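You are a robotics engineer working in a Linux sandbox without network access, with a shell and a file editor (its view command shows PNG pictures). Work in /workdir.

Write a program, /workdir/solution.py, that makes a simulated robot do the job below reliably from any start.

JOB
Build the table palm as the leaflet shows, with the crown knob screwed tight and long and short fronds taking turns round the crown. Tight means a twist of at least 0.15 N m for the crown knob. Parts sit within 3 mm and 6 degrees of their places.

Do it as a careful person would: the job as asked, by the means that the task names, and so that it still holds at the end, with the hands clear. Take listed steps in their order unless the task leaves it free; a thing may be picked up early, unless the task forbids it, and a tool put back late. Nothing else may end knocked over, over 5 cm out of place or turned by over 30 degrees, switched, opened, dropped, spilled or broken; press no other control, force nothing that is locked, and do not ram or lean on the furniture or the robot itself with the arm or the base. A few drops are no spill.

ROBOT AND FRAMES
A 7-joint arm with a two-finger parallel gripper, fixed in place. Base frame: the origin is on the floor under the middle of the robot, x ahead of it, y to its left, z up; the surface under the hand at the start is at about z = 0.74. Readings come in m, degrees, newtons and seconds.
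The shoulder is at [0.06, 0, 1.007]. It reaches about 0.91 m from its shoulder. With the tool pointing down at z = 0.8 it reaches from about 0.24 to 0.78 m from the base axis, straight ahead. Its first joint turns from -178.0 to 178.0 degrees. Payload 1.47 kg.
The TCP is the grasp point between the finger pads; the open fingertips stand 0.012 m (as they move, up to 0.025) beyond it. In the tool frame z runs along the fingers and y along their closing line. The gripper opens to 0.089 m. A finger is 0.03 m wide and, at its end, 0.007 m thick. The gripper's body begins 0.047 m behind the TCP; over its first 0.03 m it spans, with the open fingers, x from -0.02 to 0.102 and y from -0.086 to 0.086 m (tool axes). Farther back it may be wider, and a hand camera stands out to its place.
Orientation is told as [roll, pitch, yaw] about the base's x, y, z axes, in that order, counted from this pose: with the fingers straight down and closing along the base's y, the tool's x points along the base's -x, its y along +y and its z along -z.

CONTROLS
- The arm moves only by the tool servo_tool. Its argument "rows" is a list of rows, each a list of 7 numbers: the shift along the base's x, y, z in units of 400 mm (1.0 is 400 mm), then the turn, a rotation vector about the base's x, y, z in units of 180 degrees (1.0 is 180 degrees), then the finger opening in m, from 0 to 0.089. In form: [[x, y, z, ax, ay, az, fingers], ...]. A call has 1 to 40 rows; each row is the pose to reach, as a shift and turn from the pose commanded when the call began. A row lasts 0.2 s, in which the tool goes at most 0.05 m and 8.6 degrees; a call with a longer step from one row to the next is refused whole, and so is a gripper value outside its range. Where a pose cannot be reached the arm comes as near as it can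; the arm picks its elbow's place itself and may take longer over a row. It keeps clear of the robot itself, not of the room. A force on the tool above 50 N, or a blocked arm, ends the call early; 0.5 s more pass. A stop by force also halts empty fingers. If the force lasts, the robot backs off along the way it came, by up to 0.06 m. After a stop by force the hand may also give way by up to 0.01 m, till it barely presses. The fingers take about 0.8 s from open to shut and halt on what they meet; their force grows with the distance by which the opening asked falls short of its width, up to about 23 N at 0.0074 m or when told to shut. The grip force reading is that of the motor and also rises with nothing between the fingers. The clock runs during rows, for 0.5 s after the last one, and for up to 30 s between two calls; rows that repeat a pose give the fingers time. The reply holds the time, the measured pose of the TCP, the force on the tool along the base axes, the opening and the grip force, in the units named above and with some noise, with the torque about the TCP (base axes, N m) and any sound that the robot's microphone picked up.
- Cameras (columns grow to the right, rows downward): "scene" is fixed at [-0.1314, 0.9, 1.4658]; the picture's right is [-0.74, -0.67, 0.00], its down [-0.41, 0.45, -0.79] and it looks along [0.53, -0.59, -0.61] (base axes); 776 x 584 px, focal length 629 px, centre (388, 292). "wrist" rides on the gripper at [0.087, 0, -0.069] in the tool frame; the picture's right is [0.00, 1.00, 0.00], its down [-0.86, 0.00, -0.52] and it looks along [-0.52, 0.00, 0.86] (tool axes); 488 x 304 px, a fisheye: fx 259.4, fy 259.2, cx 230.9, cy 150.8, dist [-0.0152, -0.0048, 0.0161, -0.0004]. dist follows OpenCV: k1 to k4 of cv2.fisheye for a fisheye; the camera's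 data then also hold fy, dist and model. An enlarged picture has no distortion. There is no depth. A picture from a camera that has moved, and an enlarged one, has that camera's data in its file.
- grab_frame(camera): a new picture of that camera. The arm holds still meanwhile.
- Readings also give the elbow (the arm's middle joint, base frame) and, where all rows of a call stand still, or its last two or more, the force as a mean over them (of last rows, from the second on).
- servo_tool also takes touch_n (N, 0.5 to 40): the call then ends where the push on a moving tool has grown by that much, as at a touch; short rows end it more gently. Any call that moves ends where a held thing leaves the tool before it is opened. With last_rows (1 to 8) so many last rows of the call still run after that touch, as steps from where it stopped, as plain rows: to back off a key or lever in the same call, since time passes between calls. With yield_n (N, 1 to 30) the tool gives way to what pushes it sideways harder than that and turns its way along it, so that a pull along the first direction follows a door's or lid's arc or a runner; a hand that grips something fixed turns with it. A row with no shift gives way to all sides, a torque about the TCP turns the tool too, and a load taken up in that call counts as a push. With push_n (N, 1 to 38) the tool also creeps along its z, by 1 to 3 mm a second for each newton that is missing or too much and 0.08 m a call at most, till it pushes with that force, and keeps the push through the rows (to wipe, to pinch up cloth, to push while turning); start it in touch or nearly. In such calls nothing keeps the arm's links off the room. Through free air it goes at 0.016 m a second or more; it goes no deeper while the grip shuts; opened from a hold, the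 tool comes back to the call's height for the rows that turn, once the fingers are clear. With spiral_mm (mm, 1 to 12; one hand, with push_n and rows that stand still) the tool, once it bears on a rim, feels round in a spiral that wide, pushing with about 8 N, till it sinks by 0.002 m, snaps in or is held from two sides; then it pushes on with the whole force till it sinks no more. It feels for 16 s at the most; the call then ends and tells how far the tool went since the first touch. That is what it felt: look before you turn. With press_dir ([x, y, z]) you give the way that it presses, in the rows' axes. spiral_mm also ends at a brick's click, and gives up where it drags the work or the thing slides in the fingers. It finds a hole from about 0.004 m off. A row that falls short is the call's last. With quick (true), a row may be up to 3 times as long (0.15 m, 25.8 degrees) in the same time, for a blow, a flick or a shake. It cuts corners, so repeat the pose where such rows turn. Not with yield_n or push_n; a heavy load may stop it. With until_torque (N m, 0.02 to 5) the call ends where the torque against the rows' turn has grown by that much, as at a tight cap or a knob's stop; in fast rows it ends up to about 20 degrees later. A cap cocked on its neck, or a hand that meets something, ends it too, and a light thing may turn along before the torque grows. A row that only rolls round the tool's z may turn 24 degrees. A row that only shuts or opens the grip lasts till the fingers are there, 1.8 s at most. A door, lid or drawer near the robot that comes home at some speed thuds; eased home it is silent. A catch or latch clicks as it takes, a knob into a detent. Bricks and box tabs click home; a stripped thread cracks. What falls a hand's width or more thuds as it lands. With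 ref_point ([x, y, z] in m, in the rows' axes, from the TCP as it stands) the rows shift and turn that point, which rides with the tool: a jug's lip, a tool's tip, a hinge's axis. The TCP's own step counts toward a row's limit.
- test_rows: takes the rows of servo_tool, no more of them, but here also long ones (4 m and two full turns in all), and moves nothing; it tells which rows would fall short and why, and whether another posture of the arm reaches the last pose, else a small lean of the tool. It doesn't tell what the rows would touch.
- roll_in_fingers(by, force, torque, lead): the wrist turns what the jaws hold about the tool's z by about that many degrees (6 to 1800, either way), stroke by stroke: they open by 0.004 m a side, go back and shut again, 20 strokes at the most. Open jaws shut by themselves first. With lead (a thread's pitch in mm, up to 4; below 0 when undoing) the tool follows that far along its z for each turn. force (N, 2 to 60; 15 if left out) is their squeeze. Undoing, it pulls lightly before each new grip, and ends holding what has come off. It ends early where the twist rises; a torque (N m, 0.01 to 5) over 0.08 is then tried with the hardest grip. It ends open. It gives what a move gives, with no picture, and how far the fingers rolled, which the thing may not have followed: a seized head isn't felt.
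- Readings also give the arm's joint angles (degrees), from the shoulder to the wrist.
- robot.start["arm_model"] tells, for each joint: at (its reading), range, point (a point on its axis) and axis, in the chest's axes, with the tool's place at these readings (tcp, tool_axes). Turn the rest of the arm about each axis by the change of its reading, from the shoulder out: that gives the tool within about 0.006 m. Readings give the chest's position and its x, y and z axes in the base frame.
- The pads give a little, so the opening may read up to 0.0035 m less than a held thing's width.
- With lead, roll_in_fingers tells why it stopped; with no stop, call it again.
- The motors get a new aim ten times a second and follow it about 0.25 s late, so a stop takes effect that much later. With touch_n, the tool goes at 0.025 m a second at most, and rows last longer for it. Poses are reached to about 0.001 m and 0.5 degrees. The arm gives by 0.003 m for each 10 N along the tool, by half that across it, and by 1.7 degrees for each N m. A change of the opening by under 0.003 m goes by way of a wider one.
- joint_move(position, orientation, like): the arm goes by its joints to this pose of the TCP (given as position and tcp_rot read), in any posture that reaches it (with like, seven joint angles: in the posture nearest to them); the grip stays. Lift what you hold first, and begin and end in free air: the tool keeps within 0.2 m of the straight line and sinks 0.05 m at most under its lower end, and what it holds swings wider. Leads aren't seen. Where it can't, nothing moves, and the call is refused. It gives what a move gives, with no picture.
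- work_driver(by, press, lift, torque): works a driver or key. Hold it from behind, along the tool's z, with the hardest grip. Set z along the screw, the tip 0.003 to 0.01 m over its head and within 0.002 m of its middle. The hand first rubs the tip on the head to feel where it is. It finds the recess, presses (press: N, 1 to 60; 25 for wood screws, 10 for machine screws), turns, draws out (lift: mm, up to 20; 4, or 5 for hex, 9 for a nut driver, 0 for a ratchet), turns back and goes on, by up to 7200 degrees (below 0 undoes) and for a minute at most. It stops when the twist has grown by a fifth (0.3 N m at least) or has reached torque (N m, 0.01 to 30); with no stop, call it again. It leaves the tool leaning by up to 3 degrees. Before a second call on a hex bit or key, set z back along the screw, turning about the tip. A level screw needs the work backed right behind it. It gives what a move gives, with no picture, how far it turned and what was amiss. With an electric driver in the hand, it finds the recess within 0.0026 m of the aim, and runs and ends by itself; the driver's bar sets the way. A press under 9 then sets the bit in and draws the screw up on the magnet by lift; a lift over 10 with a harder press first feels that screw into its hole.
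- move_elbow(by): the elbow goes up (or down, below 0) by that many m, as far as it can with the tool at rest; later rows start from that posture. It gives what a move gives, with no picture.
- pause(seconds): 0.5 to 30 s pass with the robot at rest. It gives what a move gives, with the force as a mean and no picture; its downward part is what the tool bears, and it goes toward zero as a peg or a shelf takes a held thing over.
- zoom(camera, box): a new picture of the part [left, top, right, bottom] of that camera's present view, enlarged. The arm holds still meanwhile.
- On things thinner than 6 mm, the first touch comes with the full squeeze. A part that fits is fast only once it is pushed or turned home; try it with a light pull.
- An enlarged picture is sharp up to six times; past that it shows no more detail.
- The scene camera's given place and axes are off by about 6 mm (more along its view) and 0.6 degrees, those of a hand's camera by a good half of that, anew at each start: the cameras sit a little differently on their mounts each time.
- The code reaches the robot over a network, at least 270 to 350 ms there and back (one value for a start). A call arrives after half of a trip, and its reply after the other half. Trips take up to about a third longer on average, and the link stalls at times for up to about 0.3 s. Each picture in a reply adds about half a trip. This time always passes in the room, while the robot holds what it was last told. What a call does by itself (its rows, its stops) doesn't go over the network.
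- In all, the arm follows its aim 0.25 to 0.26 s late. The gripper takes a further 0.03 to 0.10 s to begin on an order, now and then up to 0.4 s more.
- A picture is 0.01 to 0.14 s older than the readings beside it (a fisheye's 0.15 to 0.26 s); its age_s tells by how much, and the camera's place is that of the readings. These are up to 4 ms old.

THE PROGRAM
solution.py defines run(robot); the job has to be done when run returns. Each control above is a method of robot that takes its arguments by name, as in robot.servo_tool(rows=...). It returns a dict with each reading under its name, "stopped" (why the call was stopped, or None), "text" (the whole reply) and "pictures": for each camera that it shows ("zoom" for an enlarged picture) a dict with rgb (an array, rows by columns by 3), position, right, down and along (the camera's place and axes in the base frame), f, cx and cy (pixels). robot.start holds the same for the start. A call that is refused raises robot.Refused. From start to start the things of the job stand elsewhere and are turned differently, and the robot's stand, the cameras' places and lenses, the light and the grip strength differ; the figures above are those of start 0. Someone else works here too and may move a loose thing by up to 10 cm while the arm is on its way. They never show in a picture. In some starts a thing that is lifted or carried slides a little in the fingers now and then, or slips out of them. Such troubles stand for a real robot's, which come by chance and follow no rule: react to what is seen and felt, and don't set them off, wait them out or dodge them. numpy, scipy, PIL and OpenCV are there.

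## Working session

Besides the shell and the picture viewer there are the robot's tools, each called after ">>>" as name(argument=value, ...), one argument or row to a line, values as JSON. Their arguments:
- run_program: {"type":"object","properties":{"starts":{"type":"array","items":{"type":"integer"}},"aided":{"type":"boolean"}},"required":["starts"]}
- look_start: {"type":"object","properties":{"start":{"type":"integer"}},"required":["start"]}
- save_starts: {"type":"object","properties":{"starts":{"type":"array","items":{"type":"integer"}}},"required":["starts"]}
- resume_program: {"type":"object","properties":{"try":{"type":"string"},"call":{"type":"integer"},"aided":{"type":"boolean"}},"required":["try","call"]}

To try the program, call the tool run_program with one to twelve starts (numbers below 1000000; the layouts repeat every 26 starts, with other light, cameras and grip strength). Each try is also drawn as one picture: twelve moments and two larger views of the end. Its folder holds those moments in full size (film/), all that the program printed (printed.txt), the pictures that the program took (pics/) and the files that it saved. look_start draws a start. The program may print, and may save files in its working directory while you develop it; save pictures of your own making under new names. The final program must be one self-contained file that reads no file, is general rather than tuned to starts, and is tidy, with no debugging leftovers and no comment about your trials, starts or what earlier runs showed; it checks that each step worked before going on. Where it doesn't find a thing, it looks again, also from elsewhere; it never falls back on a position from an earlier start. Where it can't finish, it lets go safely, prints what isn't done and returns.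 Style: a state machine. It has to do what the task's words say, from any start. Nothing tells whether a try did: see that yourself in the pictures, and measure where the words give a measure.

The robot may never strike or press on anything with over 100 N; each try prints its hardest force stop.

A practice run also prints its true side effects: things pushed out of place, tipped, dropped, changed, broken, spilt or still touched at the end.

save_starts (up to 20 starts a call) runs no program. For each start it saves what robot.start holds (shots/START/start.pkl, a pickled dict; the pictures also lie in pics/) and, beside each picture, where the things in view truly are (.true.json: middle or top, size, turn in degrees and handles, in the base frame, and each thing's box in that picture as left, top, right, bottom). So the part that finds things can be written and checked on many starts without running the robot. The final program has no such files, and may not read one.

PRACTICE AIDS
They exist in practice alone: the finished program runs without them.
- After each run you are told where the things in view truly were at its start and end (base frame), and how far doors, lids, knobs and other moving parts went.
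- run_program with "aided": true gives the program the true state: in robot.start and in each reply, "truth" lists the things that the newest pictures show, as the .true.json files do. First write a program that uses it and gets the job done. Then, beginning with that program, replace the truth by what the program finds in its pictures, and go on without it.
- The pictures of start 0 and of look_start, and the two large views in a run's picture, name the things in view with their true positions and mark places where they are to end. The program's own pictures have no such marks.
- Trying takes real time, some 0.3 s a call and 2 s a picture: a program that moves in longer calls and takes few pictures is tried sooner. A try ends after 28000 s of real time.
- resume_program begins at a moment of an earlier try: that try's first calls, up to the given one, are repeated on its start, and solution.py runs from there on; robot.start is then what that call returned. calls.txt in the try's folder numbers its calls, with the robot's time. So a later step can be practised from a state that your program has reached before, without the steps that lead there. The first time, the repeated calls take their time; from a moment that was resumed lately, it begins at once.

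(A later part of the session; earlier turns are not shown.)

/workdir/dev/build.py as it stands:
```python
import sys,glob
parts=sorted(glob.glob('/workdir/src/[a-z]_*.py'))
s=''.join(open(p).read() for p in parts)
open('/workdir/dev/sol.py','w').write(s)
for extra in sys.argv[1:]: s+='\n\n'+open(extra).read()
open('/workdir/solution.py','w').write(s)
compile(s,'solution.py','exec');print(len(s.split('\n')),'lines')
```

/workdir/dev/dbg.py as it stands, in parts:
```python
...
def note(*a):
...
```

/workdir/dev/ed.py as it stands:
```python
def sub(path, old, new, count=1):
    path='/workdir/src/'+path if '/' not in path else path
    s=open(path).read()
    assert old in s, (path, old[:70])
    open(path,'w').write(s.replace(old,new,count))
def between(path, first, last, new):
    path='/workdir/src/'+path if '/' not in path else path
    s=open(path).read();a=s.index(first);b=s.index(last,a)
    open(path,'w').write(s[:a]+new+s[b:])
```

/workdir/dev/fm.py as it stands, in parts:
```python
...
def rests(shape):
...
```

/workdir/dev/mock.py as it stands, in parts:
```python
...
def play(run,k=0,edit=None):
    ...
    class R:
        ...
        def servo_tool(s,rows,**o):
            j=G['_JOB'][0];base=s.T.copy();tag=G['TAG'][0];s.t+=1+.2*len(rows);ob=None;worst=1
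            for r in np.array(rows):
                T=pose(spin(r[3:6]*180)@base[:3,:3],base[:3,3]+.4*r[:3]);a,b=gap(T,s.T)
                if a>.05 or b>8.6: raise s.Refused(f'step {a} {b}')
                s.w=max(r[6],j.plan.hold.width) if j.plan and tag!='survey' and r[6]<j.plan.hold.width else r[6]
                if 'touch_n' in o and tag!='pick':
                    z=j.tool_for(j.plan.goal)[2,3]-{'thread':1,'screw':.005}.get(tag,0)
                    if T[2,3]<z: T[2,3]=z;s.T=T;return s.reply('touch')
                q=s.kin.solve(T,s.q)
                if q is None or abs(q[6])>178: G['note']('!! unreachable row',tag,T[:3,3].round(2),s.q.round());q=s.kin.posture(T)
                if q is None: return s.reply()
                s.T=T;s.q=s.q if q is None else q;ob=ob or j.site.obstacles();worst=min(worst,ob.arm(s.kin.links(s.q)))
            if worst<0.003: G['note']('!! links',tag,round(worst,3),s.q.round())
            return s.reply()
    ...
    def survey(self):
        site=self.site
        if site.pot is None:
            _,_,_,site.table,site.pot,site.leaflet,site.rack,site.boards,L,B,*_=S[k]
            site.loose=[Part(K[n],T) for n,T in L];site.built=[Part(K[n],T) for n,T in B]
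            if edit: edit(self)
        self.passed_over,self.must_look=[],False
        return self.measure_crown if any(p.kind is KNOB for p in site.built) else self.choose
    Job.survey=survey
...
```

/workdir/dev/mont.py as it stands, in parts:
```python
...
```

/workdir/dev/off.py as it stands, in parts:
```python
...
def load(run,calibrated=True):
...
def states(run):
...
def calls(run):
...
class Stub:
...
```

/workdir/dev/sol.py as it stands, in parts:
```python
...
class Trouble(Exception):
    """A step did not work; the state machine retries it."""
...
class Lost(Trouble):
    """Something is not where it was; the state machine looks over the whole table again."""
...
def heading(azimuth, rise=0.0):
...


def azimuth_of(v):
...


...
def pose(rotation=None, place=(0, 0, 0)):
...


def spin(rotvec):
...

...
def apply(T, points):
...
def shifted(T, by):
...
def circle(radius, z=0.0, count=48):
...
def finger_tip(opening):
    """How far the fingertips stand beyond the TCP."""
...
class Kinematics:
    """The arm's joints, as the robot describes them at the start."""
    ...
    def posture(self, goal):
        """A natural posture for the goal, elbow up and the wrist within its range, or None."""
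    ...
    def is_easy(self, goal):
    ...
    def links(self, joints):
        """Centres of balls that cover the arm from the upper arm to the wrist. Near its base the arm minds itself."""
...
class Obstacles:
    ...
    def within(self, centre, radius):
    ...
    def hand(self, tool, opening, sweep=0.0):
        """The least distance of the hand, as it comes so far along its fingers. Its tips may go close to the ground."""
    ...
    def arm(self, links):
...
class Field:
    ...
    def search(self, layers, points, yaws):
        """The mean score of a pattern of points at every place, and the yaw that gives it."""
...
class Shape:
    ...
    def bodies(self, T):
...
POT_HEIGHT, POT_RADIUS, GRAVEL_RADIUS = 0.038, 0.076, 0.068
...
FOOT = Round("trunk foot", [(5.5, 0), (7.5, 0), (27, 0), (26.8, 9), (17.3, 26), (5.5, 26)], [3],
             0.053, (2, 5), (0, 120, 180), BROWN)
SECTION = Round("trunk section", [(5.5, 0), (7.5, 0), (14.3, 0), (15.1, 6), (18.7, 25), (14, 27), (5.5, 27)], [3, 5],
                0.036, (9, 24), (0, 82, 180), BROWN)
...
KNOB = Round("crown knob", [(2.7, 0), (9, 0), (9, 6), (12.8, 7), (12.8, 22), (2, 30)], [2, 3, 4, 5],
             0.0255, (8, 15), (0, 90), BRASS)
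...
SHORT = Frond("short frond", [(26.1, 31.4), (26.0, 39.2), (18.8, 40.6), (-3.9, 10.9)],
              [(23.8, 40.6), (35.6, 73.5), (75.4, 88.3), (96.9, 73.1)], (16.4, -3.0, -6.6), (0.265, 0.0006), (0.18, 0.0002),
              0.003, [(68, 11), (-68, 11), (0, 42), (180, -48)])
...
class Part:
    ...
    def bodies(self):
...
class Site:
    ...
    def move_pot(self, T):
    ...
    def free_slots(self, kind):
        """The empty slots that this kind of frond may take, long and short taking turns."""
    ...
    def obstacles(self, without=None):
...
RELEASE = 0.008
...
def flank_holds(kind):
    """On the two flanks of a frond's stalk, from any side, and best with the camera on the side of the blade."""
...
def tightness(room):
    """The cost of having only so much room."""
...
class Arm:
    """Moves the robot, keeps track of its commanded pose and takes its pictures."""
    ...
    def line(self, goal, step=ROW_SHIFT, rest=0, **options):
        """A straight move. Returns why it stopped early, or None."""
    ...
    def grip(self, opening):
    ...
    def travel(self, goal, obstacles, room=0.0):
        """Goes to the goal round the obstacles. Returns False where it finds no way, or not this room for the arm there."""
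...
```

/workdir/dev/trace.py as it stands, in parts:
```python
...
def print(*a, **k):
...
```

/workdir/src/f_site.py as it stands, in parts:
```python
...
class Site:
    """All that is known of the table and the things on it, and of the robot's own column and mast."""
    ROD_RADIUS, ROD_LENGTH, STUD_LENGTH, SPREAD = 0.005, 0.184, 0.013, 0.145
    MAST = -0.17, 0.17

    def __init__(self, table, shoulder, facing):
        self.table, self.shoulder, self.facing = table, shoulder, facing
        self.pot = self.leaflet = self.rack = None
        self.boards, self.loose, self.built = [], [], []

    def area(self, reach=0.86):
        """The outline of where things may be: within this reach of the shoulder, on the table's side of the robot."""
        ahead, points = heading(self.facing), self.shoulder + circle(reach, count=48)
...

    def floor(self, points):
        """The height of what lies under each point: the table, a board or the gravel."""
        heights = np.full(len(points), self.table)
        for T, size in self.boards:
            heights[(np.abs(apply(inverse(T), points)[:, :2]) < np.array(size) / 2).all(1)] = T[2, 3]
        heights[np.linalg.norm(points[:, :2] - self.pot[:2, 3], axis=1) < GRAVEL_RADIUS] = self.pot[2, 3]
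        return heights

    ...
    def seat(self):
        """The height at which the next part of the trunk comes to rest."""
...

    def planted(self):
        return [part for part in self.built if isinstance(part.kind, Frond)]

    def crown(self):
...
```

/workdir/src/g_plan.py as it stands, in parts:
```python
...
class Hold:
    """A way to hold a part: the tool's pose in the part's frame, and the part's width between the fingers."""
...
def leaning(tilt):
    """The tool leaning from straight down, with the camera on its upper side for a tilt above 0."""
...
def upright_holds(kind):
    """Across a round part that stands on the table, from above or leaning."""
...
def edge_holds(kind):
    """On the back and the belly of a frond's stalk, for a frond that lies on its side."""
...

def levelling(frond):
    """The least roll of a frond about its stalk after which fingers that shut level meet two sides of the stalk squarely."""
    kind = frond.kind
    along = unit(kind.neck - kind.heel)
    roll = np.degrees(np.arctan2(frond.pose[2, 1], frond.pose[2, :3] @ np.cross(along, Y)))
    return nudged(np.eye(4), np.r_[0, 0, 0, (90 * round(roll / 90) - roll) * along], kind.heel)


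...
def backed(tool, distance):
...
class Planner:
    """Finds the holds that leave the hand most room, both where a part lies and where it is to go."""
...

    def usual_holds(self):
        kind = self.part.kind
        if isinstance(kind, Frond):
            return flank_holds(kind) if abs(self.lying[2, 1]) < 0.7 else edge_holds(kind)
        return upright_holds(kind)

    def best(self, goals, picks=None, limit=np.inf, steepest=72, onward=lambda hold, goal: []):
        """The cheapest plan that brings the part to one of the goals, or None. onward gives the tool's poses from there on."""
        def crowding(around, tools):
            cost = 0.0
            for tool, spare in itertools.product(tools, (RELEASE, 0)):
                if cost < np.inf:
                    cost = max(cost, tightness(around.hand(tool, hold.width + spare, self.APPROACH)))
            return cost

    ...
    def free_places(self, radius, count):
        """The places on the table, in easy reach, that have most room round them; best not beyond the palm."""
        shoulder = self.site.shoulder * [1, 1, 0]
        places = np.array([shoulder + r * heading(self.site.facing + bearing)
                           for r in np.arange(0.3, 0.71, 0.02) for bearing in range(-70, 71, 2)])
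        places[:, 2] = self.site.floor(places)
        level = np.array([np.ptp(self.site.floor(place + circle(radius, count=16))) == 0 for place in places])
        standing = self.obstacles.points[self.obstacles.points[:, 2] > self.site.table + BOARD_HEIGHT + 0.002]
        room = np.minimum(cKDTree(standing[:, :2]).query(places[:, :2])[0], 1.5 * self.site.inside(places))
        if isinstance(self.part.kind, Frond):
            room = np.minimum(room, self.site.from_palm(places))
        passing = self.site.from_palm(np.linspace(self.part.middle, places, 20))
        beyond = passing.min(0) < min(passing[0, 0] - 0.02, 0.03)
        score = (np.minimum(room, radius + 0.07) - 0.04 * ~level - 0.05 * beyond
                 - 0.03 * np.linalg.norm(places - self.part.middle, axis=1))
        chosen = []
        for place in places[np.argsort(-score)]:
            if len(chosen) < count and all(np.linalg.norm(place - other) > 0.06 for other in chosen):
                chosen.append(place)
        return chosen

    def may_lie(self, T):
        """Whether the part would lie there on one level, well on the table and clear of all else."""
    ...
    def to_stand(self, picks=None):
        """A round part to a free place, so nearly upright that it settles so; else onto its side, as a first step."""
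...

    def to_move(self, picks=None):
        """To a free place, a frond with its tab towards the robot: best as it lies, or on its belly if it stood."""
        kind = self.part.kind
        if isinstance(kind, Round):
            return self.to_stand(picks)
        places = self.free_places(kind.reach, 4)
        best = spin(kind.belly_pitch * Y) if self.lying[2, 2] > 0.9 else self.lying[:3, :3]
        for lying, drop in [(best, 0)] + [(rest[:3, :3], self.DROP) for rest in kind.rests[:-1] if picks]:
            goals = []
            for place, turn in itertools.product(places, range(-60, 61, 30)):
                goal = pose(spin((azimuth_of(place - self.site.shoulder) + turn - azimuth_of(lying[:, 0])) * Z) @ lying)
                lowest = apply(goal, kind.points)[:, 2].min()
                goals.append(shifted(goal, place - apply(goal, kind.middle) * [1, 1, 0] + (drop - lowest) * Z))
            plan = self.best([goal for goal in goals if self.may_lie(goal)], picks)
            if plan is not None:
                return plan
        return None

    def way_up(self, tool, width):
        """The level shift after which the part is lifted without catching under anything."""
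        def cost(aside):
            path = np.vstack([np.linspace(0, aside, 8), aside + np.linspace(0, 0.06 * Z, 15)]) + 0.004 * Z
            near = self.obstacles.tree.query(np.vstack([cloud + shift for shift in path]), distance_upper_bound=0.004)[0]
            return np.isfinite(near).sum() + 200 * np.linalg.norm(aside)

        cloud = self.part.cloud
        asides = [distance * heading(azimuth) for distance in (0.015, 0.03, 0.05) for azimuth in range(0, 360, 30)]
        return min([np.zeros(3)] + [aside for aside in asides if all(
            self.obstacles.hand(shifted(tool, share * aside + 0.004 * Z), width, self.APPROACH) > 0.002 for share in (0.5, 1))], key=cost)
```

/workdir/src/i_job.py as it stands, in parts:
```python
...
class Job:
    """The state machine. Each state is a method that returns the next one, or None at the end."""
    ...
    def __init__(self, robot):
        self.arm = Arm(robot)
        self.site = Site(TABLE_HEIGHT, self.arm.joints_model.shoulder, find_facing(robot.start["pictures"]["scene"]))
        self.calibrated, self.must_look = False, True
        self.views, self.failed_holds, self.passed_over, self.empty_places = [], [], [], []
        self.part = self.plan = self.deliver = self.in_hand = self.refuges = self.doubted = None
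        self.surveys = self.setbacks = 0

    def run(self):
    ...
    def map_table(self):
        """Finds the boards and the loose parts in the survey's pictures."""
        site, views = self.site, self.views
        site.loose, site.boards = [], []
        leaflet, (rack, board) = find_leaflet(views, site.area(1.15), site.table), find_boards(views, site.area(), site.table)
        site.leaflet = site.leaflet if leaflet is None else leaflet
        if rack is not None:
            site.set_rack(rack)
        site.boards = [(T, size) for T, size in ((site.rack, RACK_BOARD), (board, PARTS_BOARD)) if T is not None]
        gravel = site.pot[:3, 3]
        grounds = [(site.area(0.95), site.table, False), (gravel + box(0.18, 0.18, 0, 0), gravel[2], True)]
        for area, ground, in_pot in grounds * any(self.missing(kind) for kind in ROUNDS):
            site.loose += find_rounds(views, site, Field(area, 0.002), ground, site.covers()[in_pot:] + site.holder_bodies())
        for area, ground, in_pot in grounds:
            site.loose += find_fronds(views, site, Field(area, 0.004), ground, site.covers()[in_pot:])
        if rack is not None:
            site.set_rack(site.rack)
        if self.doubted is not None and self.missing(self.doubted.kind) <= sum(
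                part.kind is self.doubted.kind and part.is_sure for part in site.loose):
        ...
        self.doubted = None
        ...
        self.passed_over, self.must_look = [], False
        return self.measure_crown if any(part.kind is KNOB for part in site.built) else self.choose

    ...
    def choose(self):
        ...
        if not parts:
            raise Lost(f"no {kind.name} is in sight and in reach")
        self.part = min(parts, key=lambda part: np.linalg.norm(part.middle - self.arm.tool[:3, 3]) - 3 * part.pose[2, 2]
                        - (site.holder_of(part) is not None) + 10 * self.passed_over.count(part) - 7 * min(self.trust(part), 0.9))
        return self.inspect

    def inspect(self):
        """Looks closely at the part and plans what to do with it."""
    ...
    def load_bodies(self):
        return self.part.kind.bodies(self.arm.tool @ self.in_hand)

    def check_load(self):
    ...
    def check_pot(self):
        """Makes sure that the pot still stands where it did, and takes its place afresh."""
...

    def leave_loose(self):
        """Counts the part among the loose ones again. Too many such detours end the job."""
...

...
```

```bash
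cd /workdir && for r in 24 48; do echo == $r; grep -B2 " plan " /tmp/mock_027_start$r/notes.txt | grep -v "^--\|>> " | sed 's/\[\([0-9]*\) \(v[0-9]*\)\] */\1 /; s/  */ /g; s/refit q1.00 moved 0.0//' | tail -n +17 | grep -v holder | cut -c1-140 | head -32; done
```

```text
== 24
311 plan plant cost 7.6 tilt 8/10 tip [16. 0. 9.] x [1. 0. 0.2] goal [ 607.1 -404.3 949.8] yaw-15 tilt0.0
343 jm
348 plan plant cost 8.2 tilt 13/10 tip [12. 0. 9.] x [ 1. 0. -0.2] goal [ 592.7 -379.3 949.8] yaw75 tilt0.0
384 plan plant cost 7.3 tilt 7/20 tip [20. 0. 13.] x [0.9 0. 0.3] goal [ 582.2 -418.6 949.8] yaw-105 tilt0.0
419 jm
421 plan plant cost 6.3 tilt 12/0 tip [12. 0. 6.] x [1. 0. 0.] goal [ 567.8 -393.7 949.8] yaw165 tilt0.0
458 jm
460 plan plant cost 21.6 tilt 26/30 tip [16. 0. 16.] x [0.9 0. 0.5] goal [ 597.6 -416.6 949.8] yaw-60 tilt0.0
496 jm
499 plan plant cost 20.8 tilt 26/30 tip [16. 0. 16.] x [0.9 0. 0.5] goal [ 605. -388.8 949.8] yaw30 tilt0.0
581 plan park cost 7.9 tilt 16/20 tip [9. 0. 9.] x [0.9 0. 0.3] goal [ 242.9 -549.8 765.8] yaw-45 tilt0.0
615 jm
617 plan park cost 7.3 tilt 20/20 tip [9. 0. 9.] x [0.9 0. 0.3] goal [ 288.9 -503.9 765.8] yaw-45 tilt0.0
656 plan park cost 7.6 tilt 0/0 tip [2. 0. 6.] x [1. 0. 0.] goal [ 242.9 -549.8 765.8] yaw-45 tilt0.0
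692 plan park cost 7.2 tilt 0/0 tip [2. 0. 6.] x [-1. 0. -0.] goal [ 288.9 -503.9 765.8] yaw135 tilt0.0
725 jm
727 plan park cost 10.1 tilt 30/30 tip [12. 0. 13.] x [-0.9 0. -0.5] goal [ 144.1 -451. 765.8] yaw135 tilt0.0
760 jm
762 plan park cost 6.6 tilt 30/30 tip [12. 0. 13.] x [-0.9 0. -0.5] goal [ 190. -405. 765.8] yaw135 tilt0.0
795 plan park cost 6.6 tilt 30/30 tip [12. 0. 13.] x [-0.9 0. -0.5] goal [ 144.1 -451. 765.8] yaw135 tilt0.0
828 plan park cost 8.0 tilt 20/20 tip [9. 0. 9.] x [0.9 0. 0.3] goal [ 242.9 -549.8 765.8] yaw-45 tilt0.0
864 jm
866 plan park cost 8.4 tilt 50/50 tip [16. 0. 16.] x [0.6 0. 0.8] goal [ 288.9 -503.9 765.8] yaw-45 tilt0.0
== 48
352 jm
355 plan plant cost 7.3 tilt 5/0 tip [16. 0. 9.] x [1. 0. 0.] goal [507.6 161.1 950.2] yaw30 tilt0.0
400 jm
402 plan plant cost 8.9 tilt 6/10 tip [16. 0. 9.] x [1. 0. 0.2] goal [500.1 133.3 950.2] yaw-60 tilt0.0
445 jm
448 plan plant cost 8.7 tilt 5/10 tip [16. 0. 9.] x [1. 0. 0.2] goal [479.8 168.5 950.2] yaw120 tilt0.0
480 jm
486 plan plant cost 10.7 tilt 6/20 tip [20. 0. 13.] x [-0.9 0. -0.3] goal [472.3 140.7 950.2] yaw-150 tilt0.0
524 jm
526 plan plant cost 21.2 tilt 26/30 tip [16. 0. 16.] x [0.9 0. 0.5] goal [470.3 156.2 950.2] yaw165 tilt0.0
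560 jm
565 plan plant cost 20.2 tilt 40/40 tip [16. 0. 16.] x [-0.8 0. -0.6] goal [484.7 131.2 950.2] yaw-105 tilt0.0
612 jm
615 plan park cost 22.7 tilt 34/66 tip [11. 2. 19.] x [ 0.5 -0.5 0.7] goal [ 320.2 -151.2 766.2] yaw180 tilt0.0
642 jm
648 plan plant cost 26.6 tilt 10/10 tip [ 9. 0. 16.] x [1. 0. 0.2] goal [509.6 145.6 950.2] yaw-15 tilt0.0
686 jm
688 plan set_down cost 11.7 tilt 21/0 tip [11. -8. 19.] x [ 0.6 -0.2 0.8] goal [707.6 -59.4 747.5] yaw57 tilt81.8
711 plan set_down cost 10.4 tilt 0/0 tip [11. -8. 19.] x [ 0.6 -0.2 0.8] goal [707.6 -59.4 747.5] yaw57 tilt81.8
733 jm
735 plan set_down cost 16.6 tilt 10/10 tip [ 4. -5. 9.] x [0.6 0. 0.8] goal [ 693. -148.9 747.5] yaw49 tilt81.8
759 plan set_down cost 11.1 tilt 0/0 tip [11. -8. 19.] x [ 0.6 -0.2 0.8] goal [731.7 -79.3 747.5] yaw-41 tilt81.8
789 jm
792 plan park cost 18.1 tilt 20/66 tip [12. -2. 21.] x [ 0.5 -0.5 0.7] goal [ 320.2 -151.2 766.2] yaw180 tilt0.0
819 jm
824 plan plant cost 26.8 tilt 10/10 tip [ 9. 0. 16.] x [1. 0. 0.2] goal [495.2 170.6 950.2] yaw75 tilt0.0
```

```bash
cd /workdir && export OMP_NUM_THREADS=1 && python dev/build.py && rm -rf runs/900_start24 && mkdir runs/900_start24 && cp /tmp/mock_027_start24/st*.pkl runs/900_start24/ && cat > /tmp/p24.py <<'EOF'
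import sys;sys.path.insert(0,'/workdir/dev')
from off import *
run='900_start24';st=pickle.load(open(f'/workdir/runs/{run}/start.pkl','rb'));S=states(run)
s=[x for x in S if x['name']=='pick'][-1];site=s['site'];arm=Arm(Stub(st));m=arm.joints_model;ob=site.obstacles()
def rise(T):
    return max([z for z in np.arange(-0.03,0.08,0.005) if m.posture(shifted(T,z*Z)) is not None],default=-1)
for g in site.free_slots(SHORT):
    d={};ar=ob.within(g[:3,3],0.28)
    for h in flank_holds(SHORT):
        T=g@h.grasp
        if T[2,2]>0.2: continue
        c=h.cost+max(tightness(ar.hand(T,h.width+sp,0.055)) for sp in (RELEASE,0))
        k=(round(np.degrees(np.arctan2(h.grasp[0,2],-h.grasp[2,2]))),int(np.sign(h.grasp[1,1])))
        if c<d.get(k,(np.inf,))[0]: d[k]=(c,h)
    print(round(azimuth_of(g[:3,0])),' '.join(f"{k}:c{c:.0f} tip{(apply(h.grasp,finger_tip(h.width)*Z)*1000).round()[[0,2]]} up{rise(g@h.grasp)*1000:.0f};" for k,(c,h) in sorted(d.items())))
EOF
timeout 200 python /tmp/p24.py; rm -rf /tmp/r900; mv runs/900_start24 /tmp/r900
```

```text
2659 lines
-150 (-100, -1):c8 tip[ 6. 20.] up-1000; (-100, 1):c11 tip[ 9. 20.] up-1000; (-90, -1):c9 tip[ 6. 20.] up75; (-90, 1):c13 tip[ 6. 20.] up75; (10, -1):c22 tip[ 9. 16.] up30; (10, 1):c23 tip[ 9. 16.] up30; (20, -1):c21 tip[12. 16.] up-10; (30, -1):c16 tip[16. 13.] up-1000;
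120 (-100, -1):c8 tip[ 6. 20.] up-1000; (-100, 1):c11 tip[ 9. 20.] up-1000; (-90, -1):c9 tip[ 6. 20.] up75; (-90, 1):c13 tip[ 6. 20.] up75; (10, -1):c22 tip[ 9. 16.] up0; (10, 1):c23 tip[ 9. 16.] up0; (20, -1):c21 tip[12. 16.] up-1000; (30, -1):c16 tip[16. 13.] up-1000;
```

```bash
cd /workdir && export OMP_NUM_THREADS=1 && cat > /tmp/e6.py <<'EOF'
import sys;sys.path.insert(0,'/workdir/dev')
from ed import *
sub('g_plan.py','for r in np.arange(0.3, 0.71, 0.02)','for r in np.arange(0.3, 0.67, 0.02)')
between('g_plan.py','    def to_move(self','    def way_up(self','''    def to_move(self, picks=None):
        """To a free place. A frond best stays as it lies, or on its belly if it stood, and so that it can be set upright from there."""
        kind = self.part.kind
        if isinstance(kind, Round):
            return self.to_stand(picks)
        places = self.free_places(kind.reach, 4)
        best = spin(kind.belly_pitch * Y) if self.lying[2, 2] > 0.9 else self.lying[:3, :3]
        for lying, drop in [(best, 0)] + [(rest[:3, :3], self.DROP) for rest in kind.rests[:-1] if picks]:
            goals, rest = [], max(kind.rests[:-1], key=lambda rest: rest[2, :3] @ lying[2])
            later = sorted((hold for hold in frond_holds(kind, rest) if hold.grasp[2, 2] < -0.4 and (rest @ hold.grasp)[2, 2] < -0.8),
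                           key=lambda hold: hold.cost)[:1]
            for place, turn in itertools.product(places, (0, 40, -40, 80, -80, 130, -130)):
                goal = pose(spin((azimuth_of(place - self.site.shoulder) + turn - azimuth_of(lying[:, 0])) * Z) @ lying)
                lowest = apply(goal, kind.points)[:, 2].min()
                goals.append(shifted(goal, place - apply(goal, kind.middle) * [1, 1, 0] + (drop - lowest) * Z))
            plan = self.best([goal for goal in goals if self.may_lie(goal)], picks,
                             onward=lambda _, goal: [shifted(backed(goal @ hold.grasp, self.APPROACH), 0.02 * Z) for hold in later])
            if plan is not None:
                return plan
        return None

''')
between('g_plan.py','    def usual_holds(self','    def best(self','''    def usual_holds(self):
        kind = self.part.kind
        return frond_holds(kind, self.lying) if isinstance(kind, Frond) else upright_holds(kind)

''')
sub('g_plan.py','''def levelling(frond):''','''def frond_holds(kind, lying):
    return flank_holds(kind) if abs(lying[2, 1]) < 0.7 else edge_holds(kind)


def levelling(frond):''')
p='/workdir/src/g_plan.py';open(p,'a').write('''

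def plan_haul(arm, site):
    """A hold on the top of the rod, or on the knob, and the least shift that brings the pot to bare table in easy reach; or None."""
    pot, obstacles = site.pot[:3, 3], site.obstacles()
    outward, loose = azimuth_of(pot - site.shoulder), np.vstack([part.cloud for part in site.loose])
    shifts = (-length * heading(outward + turn) for length in np.arange(0.015, 0.15, 0.005) for turn in (0, 20, -20, 40, -40))
    shifts = (shift for shift in shifts if site.reach_to(pot + shift) < Site.EASY_REACH - 0.01
              and np.linalg.norm((loose - pot - shift)[:, :2], axis=1).min() > POT_RADIUS + 0.012
              and np.isin(site.floor(pot + shift + circle(GRAVEL_RADIUS)), (site.table, pot[2])).all())
    width, low = KNOB.width if site.has_knob() else 2 * Site.ROD_RADIUS, (site.seat() - pot[2] + 0.004) * Z
    holds = (Hold(leaning(tilt), low, 0, -0.015 * np.tan(np.radians(tilt)), width, 0, outward + turn)
             for tilt in (15, 30) for turn in (0, 20, -20, 40, -40))
    holds = (hold for hold in holds if obstacles.hand(shifted(hold.grasp, pot), width + 0.02, Planner.APPROACH) > 0.002
             and arm.joints_model.is_easy(shifted(hold.grasp, pot + Planner.APPROACH * Z)))
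    return next(zip(holds, shifts), None)
''')
sub('f_site.py','''    MAST = -0.17, 0.17
''','''    MAST, EASY_REACH = (-0.17, 0.17), 0.632
''')
sub('f_site.py','''    def floor(self, points):''','''    def reach_to(self, point):
        return np.linalg.norm((point - self.shoulder)[:2])

    def floor(self, points):''')
sub('f_site.py','''    def planted(self):''','''    def has_knob(self):
        return any(part.kind is KNOB for part in self.built)

    def planted(self):''')
sub('i_job.py','self.measure_crown if any(part.kind is KNOB for part in site.built) else','self.measure_crown if site.has_knob() else')
sub('i_job.py','''        self.part = self.plan = self.deliver = self.in_hand = self.refuges = self.doubted = None
        self.surveys = self.setbacks = 0
''','''        self.part = self.plan = self.haul = self.deliver = self.in_hand = self.refuges = self.doubted = None
        self.surveys = self.hauls = self.setbacks = 0
''')
sub('i_job.py','''            raise Lost(f"no {kind.name} is in sight and in reach")
''','''            raise Lost(f"no {kind.name} is in sight and in reach")
        if site.reach_to(site.pot[:3, 3]) > Site.EASY_REACH and kind not in (FOOT, SECTION, KNOB) and self.hauls < 4:
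            self.haul = plan_haul(self.arm, site)
            if self.haul is not None:
                return self.haul_pot
''')
sub('i_job.py','''        return self.part.kind.bodies(self.arm.tool @ self.in_hand)
''','''        return [] if self.arm.load is None else self.part.kind.bodies(self.arm.tool @ self.in_hand)
''')
sub('i_job.py','''    def leave_loose(self):''','''    def haul_pot(self):
        """Lifts the pot just off the table by its rod and sets it a little nearer, so that the hand reaches all round the crown."""
        arm, site, (hold, shift) = self.arm, self.site, self.haul
        self.hauls += 1
        arm.opening = hold.width + 0.02
        if not arm.travel(backed(shifted(hold.grasp, site.pot[:3, 3]), Planner.APPROACH), site.obstacles()):
            raise Trouble("there is no way to the pot's rod")
        self.check_pot()
        tool, rise = shifted(hold.grasp, site.pot[:3, 3]), 0.014 * Z
        if not arm.line(tool, step=0.005, touch_n=4):
            arm.grip(0.0)
            arm.line(shifted(tool, rise), step=0.002)
            weight = arm.weight()
            if 2 < weight < 20:
                arm.line(shifted(arm.aim, shift), step=0.003)
            arm.line(shifted(arm.aim, -rise), step=0.001, touch_n=float(np.clip(weight + 2, 3, 40)))
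            arm.grip(hold.width + 0.02)
        arm.line(backed(arm.aim, Planner.APPROACH))
        return self.survey

    def leave_loose(self):''')
EOF
python /tmp/e6.py; cat > /tmp/th.py <<'EOF'
Site.seat = lambda self: self.pot[2, 3] + 0.134
def _choose(self):
    note('   POT', self.site.pot[:3, 3], self.site.reach_to(self.site.pot[:3, 3]))
    if self.hauls: return self.finish
    self.haul = plan_haul(self.arm, self.site); note('   haul', self.haul and (self.haul[0].grasp, self.haul[1]))
    return self.haul_pot
_choose.__name__ = 'choose'
Job.choose = _choose
EOF
python dev/build.py dev/dbg.py dev/trace.py /tmp/th.py; timeout 60 python dev/mock.py 027_start24; cat /tmp/mock_027_start24/notes.txt
```

```text
2846 lines
[0 v0]    POT [ 0.5874 -0.399   0.7778] 0.6613339100017113
[0 v0]    haul (array([[ 0.7703, -0.6033,  0.2064, -0.006 ],
       [-0.5827, -0.7975, -0.1561,  0.0045],
       [ 0.2588,  0.    , -0.9659,  0.1659],
       [ 0.    ,  0.    ,  0.    ,  1.    ]]), array([-0.0319,  0.0241, -0.    ]))
[0 v0] >> haul_pot  t 0.0
[2 v0]    jm
[5 v1] !! CRASH haul_pot Traceback (most recent call last):
  File "solution.py", line 2769, in g
    try: r = f(self)
             ~^^^^^^
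  File "solution.py", line 2608, in haul_pot
    if not arm.line(tool, step=0.005, touch_n=4):
           ~~~~~~~~^^^^^^^^^^^^^^^^^^^^^^^^^^^^^
  File "solution.py", line 1846, in line
    return self.follow([blend(self.aim, goal, (i + 1) / count) for i in range(count)] + [goal] * rest, **options)
           ~~~~~~~~~~~^^^^^^^^^^^^^^^^^^^^^^^^^^^^^^^^^^^^^^^^^^^^^^^^^^^^^^^^^^^^^^^^^^^^^^^^^^^^^^^^^^^^^^^^^^^
  File "solution.py", line 1830, in follow
    stopped = self.command("servo_tool", rows=np.round(rows, 6).tolist(), **options)["stopped"]
              ~~~~~~~~~~~~^^^^^^^^^^^^^^^^^^^^^^^^^^^^^^^^^^^^^^^^^^^^^^^^^^^^^^^^^^
  File "solution.py", line 1810, in command
    self.read(getattr(self.robot, name)(**arguments))
              ~~~~~~~~~~~~~~~~~~~~~~~~~^^^^^^^^^^^^^
  File "solution.py", line 2737, in call
    try: r = fn(**k)
             ~~^^^^^
  File "/workdir/dev/mock.py", line 24, in servo_tool
    z=j.tool_for(j.plan.goal)[2,3]-{'thread':1,'screw':.005}.get(tag,0)
                 ^^^^^^^^^^^
AttributeError: 'NoneType' object has no attribute 'goal'
Traceback (most recent call last):
  File "/workdir/dev/mock.py", line 59, in <module>
    for run in sys.argv[1:]: play(run)
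                             ~~~~^^^^^
  File "/workdir/dev/mock.py", line 56, in play
    t=time.process_time();G['run'](R());N=open('notes.txt').read().split('\n')
                          ~~~~~~~~^^^^^
  File "solution.py", line 2835, in run
    _JOB[0] = Job(Spy(robot)); _JOB[0].run(); note('END', len(_JOB[0].site.built), _JOB[0].arm.reply['time'], 'cpu', round(_time.process_time()))
                               ~~~~~~~~~~~^^
  File "solution.py", line 2092, in run
    state = state()
  File "solution.py", line 2769, in g
    try: r = f(self)
             ~^^^^^^
  File "solution.py", line 2608, in haul_pot
    if not arm.line(tool, step=0.005, touch_n=4):
           ~~~~~~~~^^^^^^^^^^^^^^^^^^^^^^^^^^^^^
  File "solution.py", line 1846, in line
    return self.follow([blend(self.aim, goal, (i + 1) / count) for i in range(count)] + [goal] * rest, **options)
           ~~~~~~~~~~~^^^^^^^^^^^^^^^^^^^^^^^^^^^^^^^^^^^^^^^^^^^^^^^^^^^^^^^^^^^^^^^^^^^^^^^^^^^^^^^^^^^^^^^^^^^
  File "solution.py", line 1830, in follow
    stopped = self.command("servo_tool", rows=np.round(rows, 6).tolist(), **options)["stopped"]
              ~~~~~~~~~~~~^^^^^^^^^^^^^^^^^^^^^^^^^^^^^^^^^^^^^^^^^^^^^^^^^^^^^^^^^^
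  File "solution.py", line 1810, in command
    self.read(getattr(self.robot, name)(**arguments))
              ~~~~~~~~~~~~~~~~~~~~~~~~~^^^^^^^^^^^^^
  File "solution.py", line 2737, in call
    try: r = fn(**k)
             ~~^^^^^
  File "/workdir/dev/mock.py", line 24, in servo_tool
    z=j.tool_for(j.plan.goal)[2,3]-{'thread':1,'screw':.005}.get(tag,0)
                 ^^^^^^^^^^^
AttributeError: 'NoneType' object has no attribute 'goal'
```

```bash
cd /workdir && python - <<'EOF'
import sys;sys.path.insert(0,'/workdir/dev')
from ed import *
sub('/workdir/dev/mock.py',"if 'touch_n' in o and tag!='pick':","if 'touch_n' in o and tag not in('pick','haul_pot'):")
sub('/workdir/dev/mock.py',"        self.passed_over,self.must_look=[],False\n","        if self.haul: site.move_pot(shifted(site.pot,self.haul[1]));self.haul=None\n        self.passed_over,self.must_look=[],False\n")
EOF
```

```text
(no output)
```

>>> run_program(
  starts=[24],
  aided=true,
)

```text
start 24: the program ran to its end; ended at 274 s after 139 calls; force stops 0; side effects: none; picture: runs/028_start24/film.png
truly, at the start (base frame, m): weighted palm pot middle [0.587, -0.399, 0.851], turned 40.0 degrees; trunk foot middle [0.694, -0.046, 0.761], turned -106.0 degrees; trunk section middle [0.807, 0.108, 0.753], turned 37.0 degrees; trunk section middle [0.744, -0.199, 0.753], turned 104.0 degrees; trunk section middle [0.645, 0.014, 0.761], turned 121.0 degrees; trunk section middle [0.53, -0.248, 0.753], turned -117.0 degrees; coconut ring middle [0.892, 0.035, 0.748], turned -100.0 degrees; slotted crown middle [0.46, -0.164, 0.751], turned 117.0 degrees; long frond middle [0.352, -0.213, 0.757], turned -145.0 degrees; short frond middle [0.369, -0.493, 0.794], turned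 -45.0 degrees; long frond middle [0.233, -0.448, 0.775], turned -45.0 degrees; short frond middle [0.27, -0.394, 0.794], turned -45.0 degrees; long frond middle [0.141, -0.582, 0.757], turned -32.0 degrees; short frond middle [0.406, -0.302, 0.75], turned 53.0 degrees; long frond middle [0.187, -0.494, 0.775], turned -45.0 degrees; short frond middle [0.323, -0.539, 0.794], turned -45.0 degrees
truly, at the end (base frame, m): weighted palm pot middle [0.557, -0.376, 0.851], turned 41.0 degrees; trunk foot middle [0.694, -0.046, 0.761], turned -106.0 degrees; trunk section middle [0.807, 0.108, 0.753], turned 37.0 degrees; trunk section middle [0.744, -0.199, 0.753], turned 104.0 degrees; trunk section middle [0.645, 0.014, 0.761], turned 121.0 degrees; trunk section middle [0.53, -0.248, 0.753], turned -117.0 degrees; coconut ring middle [0.892, 0.035, 0.748], turned -100.0 degrees; slotted crown middle [0.46, -0.164, 0.751], turned 117.0 degrees; long frond middle [0.352, -0.213, 0.757], turned -145.0 degrees; short frond middle [0.369, -0.493, 0.794], turned -45.0 degrees; long frond middle [0.233, -0.448, 0.775], turned -45.0 degrees; short frond middle [0.27, -0.394, 0.794], turned -45.0 degrees; long frond middle [0.141, -0.582, 0.757], turned -32.0 degrees; short frond middle [0.406, -0.302, 0.75], turned 53.0 degrees; long frond middle [0.187, -0.494, 0.775], turned -45.0 degrees; short frond middle [0.323, -0.539, 0.794], turned -45.0 degrees
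```

```bash
cd /workdir; d=$(ls -d runs/028_*); grep "POT\|!!\|  pot " $d/notes.txt; grep " haul_pot " $d/calls.log | sed 's/ servo_tool//; s/, /,/g' | cut -c1-230
```

```text
[76 v18]    POT [ 0.5875 -0.3991  0.7777] 0.6614771889104372
[79 v19]    pot [-0.2  0.2  0. ]
[134 v30]    pot [-1.5 -2.   0. ]
[134 v30]    POT [ 0.5575 -0.376   0.7777] 0.6235716948514027
77 haul_pot {'rows': 9} t 144.0 [0.5705,-0.3874,0.9978] [-0.1,14.7,142.8] F [0.2,-0.2,0.1] M [0.03,-0.04,0.0] w 0.0299 0.0 J [-40,22,4,88,-2,55,1]  ["joints allow a turn about the tool's z of: [180.0,-200.0]"]
78 haul_pot {'rows': 1} t 145.1 [0.5705,-0.3875,0.9977] [-0.1,14.7,142.8] F [-0.2,-0.04,-0.2] M [0.0,0.0,-0.03] w 0.0299 0.0 J [-40,22,4,88,-1,55,1]  ["joints allow a turn about the tool's z of: [180.0,-200.0]"]
79 haul_pot zoom {'camera': 'wrist','box': [158,42,303,187]} t None None None F None M None w None None J None  
80 haul_pot {'rows': 12,'touch_n': 4} t 148.8 [0.5808,-0.3934,0.9448] [0.0,15.4,142.8] F [-0.4,0.3,0.5] M [0.0,-0.01,0.01] w 0.0299 0.0 J [-40,26,3,91,-2,48,1]  ["joints allow a turn about the tool's z of: [200.0,-200.0]"]
81 haul_pot {'rows': 2} t 150.5 [0.5803,-0.3941,0.945] [0.0,15.3,142.8] F [-0.9,-0.81,-0.04] M [0.05,0.03,0.0] w 0.0101 27.1 J [-40,26,3,91,-2,48,1]  ["joints allow a turn about the tool's z of: [200.0,-200.0]"]
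82 haul_pot {'rows': 7} t 152.9 [0.582,-0.3932,0.9552] [0.0,14.5,142.9] F [0.0,1.1,-12.0] M [0.05,0.07,-0.01] w 0.0101 26.9 J [-39,26,3,89,-2,51,1]  ["joints allow a turn about the tool's z of: [190.0,-190.0]"]
83 haul_pot pause {'seconds': 1.5} t 155.2 [0.5815,-0.3934,0.9551] [0.2,14.8,143.0] F [-0.14,0.18,-12.33] M [0.08,0.1,0.03] w 0.0101 26.4 J [-39,26,3,90,-2,50,1]  []
84 haul_pot {'rows': 14} t 159.6 [0.5501,-0.3697,0.9573] [0.2,14.9,143.0] F [0.6,-0.2,-12.4] M [0.07,0.07,-0.02] w 0.0101 27.1 J [-40,18,3,101,-2,47,1]  ["joints allow a turn about the tool's z of: [180.0,-210.0]"]
85 haul_pot {'rows': 15,'touch_n': 14.33} t 163.4 [0.5503,-0.371,0.9453] [0.1,15.0,143.0] F [0.0,-0.6,-9.4] M [0.07,0.05,0.04] w 0.0101 27.1 J [-40,18,3,102,-1,45,1]  ["joints allow a turn about the tool's z of: [210.0,-210.0]"]
86 haul_pot {'rows': 2} t 165.8 [0.5509,-0.3698,0.9438] [0.1,15.0,143.0] F [-0.03,-0.12,-0.9] M [-0.04,-0.02,-0.03] w 0.0297 0.0 J [-39,18,3,102,-2,45,1]  ["joints allow a turn about the tool's z of: [210.0,-210.0]"]
87 haul_pot {'rows': 2} t 167.2 [0.5382,-0.3617,0.997] [0.1,15.1,142.9] F [-0.5,0.7,-0.1] M [0.01,0.02,0.01] w 0.0297 0.0 J [-39,13,2,100,-1,52,1]  ["joints allow a turn about the tool's z of: [180.0,-180.0]"]
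```

```bash
cd /workdir && export OMP_NUM_THREADS=1 && python - <<'EOF'
import sys;sys.path.insert(0,'/workdir/dev')
from ed import *
sub('i_job.py','if 2 < weight < 20:','if 2 < weight < 15:')
sub('i_job.py','arm.line(shifted(arm.aim, -rise), step=0.001, touch_n=float(np.clip(weight + 2, 3, 40)))','arm.line(shifted(arm.aim, -1.4 * rise), step=0.001, touch_n=float(np.clip(weight, 3, 40)))')
EOF
python dev/build.py dev/dbg.py dev/trace.py; (timeout 400 python dev/mock.py 027_start48 027_start47 > /tmp/a.txt 2>&1 &); timeout 400 python dev/mock.py 027_start24 027_start25; sleep 10; cat /tmp/a.txt
```

```text
2836 lines
027_start24 [646 v116] END 16 966  cpu 91 jm 53 ['park'] [484 v89] !! links inspect 0.0 [-38. -32.  26. 161. -27.  69.  82.]
027_start25 [877 v136] END 16 1342  cpu 91 jm 136 ['park', 'turn_over', 'park', 'park'] [363 v62] !! links pick 0.002 [-16. -23.   9. 165.  18.  23. -29.]; [803 v126] !! links inspect_holder -0.016 [-23. -42.  17. 116. -16. 107.  87.]; [808 v127] !! links pick -0.013 [-27. -38.  12. 168.  10.  54. 148.]; [809 v127] !! links pick -0.013 [-27. -38.  12. 168.  10.  54. 148.]; [811 v128] !! links pick -0.006 [-27. -35.  12. 170.  10.  50. 148.]; [812 v128] !! links pick -0.003 [-27. -27.  13. 173.  11.  39. 148.]; [814 v128] !! unreachable row lift [ 0.27 -0.06  0.8 ] [-27. -27.  13. 173.  11.  39. 148.]; [815 v128] !! links lift 0.002 [-27. -33.  13. 171.  11.  46. 148.]; [817 v128] !! links lift -0.013 [-27. -38.  12. 169.  10.  53. 148.]; [818 v128] !! links park -0.009 [-19. -32.  -8. 166.  -5.  48.  79.]; [875 v136] !! links finish -0.007 [-25. -38.   9. 121.   5.  95. -73.]
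027_start48 [768 v132] END 16 1207  cpu 94 jm 79 ['park', 'set_down', 'park', 'park'] [404 v73] !! links pick -0.001 [-36. -33.  15. 134.  16.  81. -41.]; [521 v93] !! links inspect -0.011 [ -34.  -35.   13.  135.   16.   84. -105.]; [607 v108] !! links inspect_holder -0.003 [-27. -31.  21. 161. -18.  40.  80.]; [692 v122] !! links inspect_holder 0.002 [-19. -42.  12. 133.  -8.  94. 110.]
027_start47 [749 v126] END 16 1141  cpu 86 jm 90 ['park', 'set_down', 'park'] [141 v27] !! links thread -0.002 [111.  39. -27.  93.   3.  46.  60.]; [337 v63] !! unreachable row park [0.57 0.3  1.24] [  36.   -8.  -15.  111. -110.  -14.   93.]
```

```bash
cd /workdir && export OMP_NUM_THREADS=1 && cat > /tmp/lk.py <<'EOF'
import sys;sys.path.insert(0,'/workdir/dev')
from off import *
import os
for d in sorted(glob.glob('/workdir/runs/02[567]_start*')):
    st=pickle.load(open(d+'/start.pkl','rb'));m=Kinematics(st);mast=m.shoulder[:2]+Site.MAST;w=[]
    for l in open(d+'/calls.log'):
        x=re.search(r' J (\[.*?\])',l)
        if x:
            q=np.array(eval(x[1]),float);w.append((round(float(np.linalg.norm(m.links(q)[:,:2]-mast,axis=1).min()-0.072),3),l.split()[0],l.split()[1],x[1].replace(' ','')))
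    if min(w)[0]<0.006: print(os.path.basename(d),sorted(w)[:2],sum(a[0]<0 for a in w))
EOF
python /tmp/lk.py | sed "s/'//g"; cat runs/02[567]_*/calls.log | grep -o "STOP.\{0,90\}" | sed 's/[0-9.]\+/N/g' | cut -c1-85 | sort | uniq -c | sort -rn | head; cat runs/02[567]_*/calls.log | grep -o "\] *\[.*" | grep -o "['\"][a-zA-Z][^'\"]\{0,70\}" | sed 's/[0-9.-]\+/N/g' | cut -c2-70 | sort | uniq -c | sort -rn | head -20
```

```text
025_start130 [(-0.032, 670, inspect, [-29,-43,22,149,1,62,-129]), (-0.014, 448, inspect, [-21,-49,13,157,1,74,68])] 4
025_start131 [(0.002, 700, inspect, [-36,-33,8,93,7,124,-100]), (0.016, 702, inspect, [-13,-61,6,159,-1,82,-84])] 0
025_start132 [(-0.001, 766, inspect, [-34,-34,4,102,23,107,-37]), (0.006, 408, inspect, [-16,-47,10,155,7,72,-39])] 1
025_start133 [(-0.015, 579, inspect, [-22,-48,14,167,43,46,-70]), (0.019, 678, inspect, [-1,-46,24,151,10,64,3])] 1
025_start135 [(-0.016, 67, calibrate, [-23,-53,3,134,15,97,-97]), (0.01, 214, pick, [-22,-33,12,141,11,102,-63])] 1
025_start137 [(-0.023, 73, calibrate, [-24,-56,3,130,14,110,-103]), (0.018, 70, calibrate, [-14,-48,-6,120,11,117,-122])] 1
025_start138 [(-0.019, 757, inspect, [-27,-40,12,115,-2,88,18]), (-0.004, 767, inspect_holder, [-14,-63,13,172,4,68,57])] 2
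025_start140 [(-0.062, 828, inspect, [-32,-63,16,173,45,56,-70]), (-0.062, 829, inspect, [-32,-63,16,172,45,56,-70])] 7
025_start141 [(-0.024, 740, inspect_holder, [-33,-39,12,100,4,107,10]), (-0.021, 741, inspect_holder, [-18,-68,13,162,7,70,17])] 3
026_start13 [(-0.021, 877, inspect_holder, [-25,-44,18,148,-6,69,68]), (-0.012, 1049, inspect, [-54,-35,-19,130,9,119,-148])] 5
026_start16 [(0.005, 60, calibrate, [-17,-49,5,135,16,88,-86]), (0.013, 440, pick, [-32,-29,18,156,9,56,-24])] 0
026_start19 [(-0.021, 72, calibrate, [-24,-51,3,134,15,96,-97]), (0.005, 951, inspect, [-51,-31,-22,136,18,99,-82])] 1
026_start20 [(-0.015, 950, pick, [-29,-38,8,129,12,96,-44]), (0.01, 868, inspect, [-58,-33,10,120,3,106,144])] 1
027_start25 [(-0.001, 1065, inspect_holder, [-24,-35,18,99,-19,116,84]), (0.008, 923, inspect, [-56,-30,-20,106,14,136,-142])] 1
027_start40 [(0.005, 320, pick, [108,38,-3,87,-14,71,-37]), (0.005, 321, pick, [108,38,-3,87,-14,71,-38])] 0
027_start43 [(-0.022, 330, pick, [115,46,-22,77,30,61,80]), (0.021, 100, pick, [103,44,-11,85,11,31,-2])] 1
027_start48 [(0.001, 938, inspect, [-19,-42,6,132,5,94,7]), (0.009, 1006, inspect_holder, [-38,-30,21,98,-15,98,63])] 0
027_start69 [(-0.022, 297, pick, [115,47,-22,76,30,61,85]), (0.015, 931, inspect, [-14,-41,17,151,24,55,16])] 1
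   1266 STOP stopped in row N: the force on the tool changed by as much as was asked; the com
     22 STOP the twist at the wrist rose to the torque asked for ['fingers rolled: N', 'strok
      4 STOP stopped in row N: the held thing left the tool; the commanded pose is now the me
      1 STOP it turns too hard, or the strokes slip, at about N N m ['fingers rolled: N', 'st
  19282 s z of: [N, N]
  19282 joints allow a turn about the tool
   1266 stopped in row N: the force on the tool changed by as much as was ask
   1266 s line, as far along as the tool got [
   1266 s line, as far along as the tool got
     67 strokes: N
     67 fingers rolled: N
     30 heard: thud
     22 stopped: the twist at the wrist rose to the torque asked for
      6 the forearm leant on something, up to N N
      4 stopped in row N: the held thing left the tool; the commanded pose is
      4 out of reach, approached as far as the arm can: row N (row N: the arm
      2 heard: thud, thud
      1 stopped: it turns too hard, or the strokes slip, at about N N m
      1 out of reach, approached as far as the arm can: row N (row N: joint N
```

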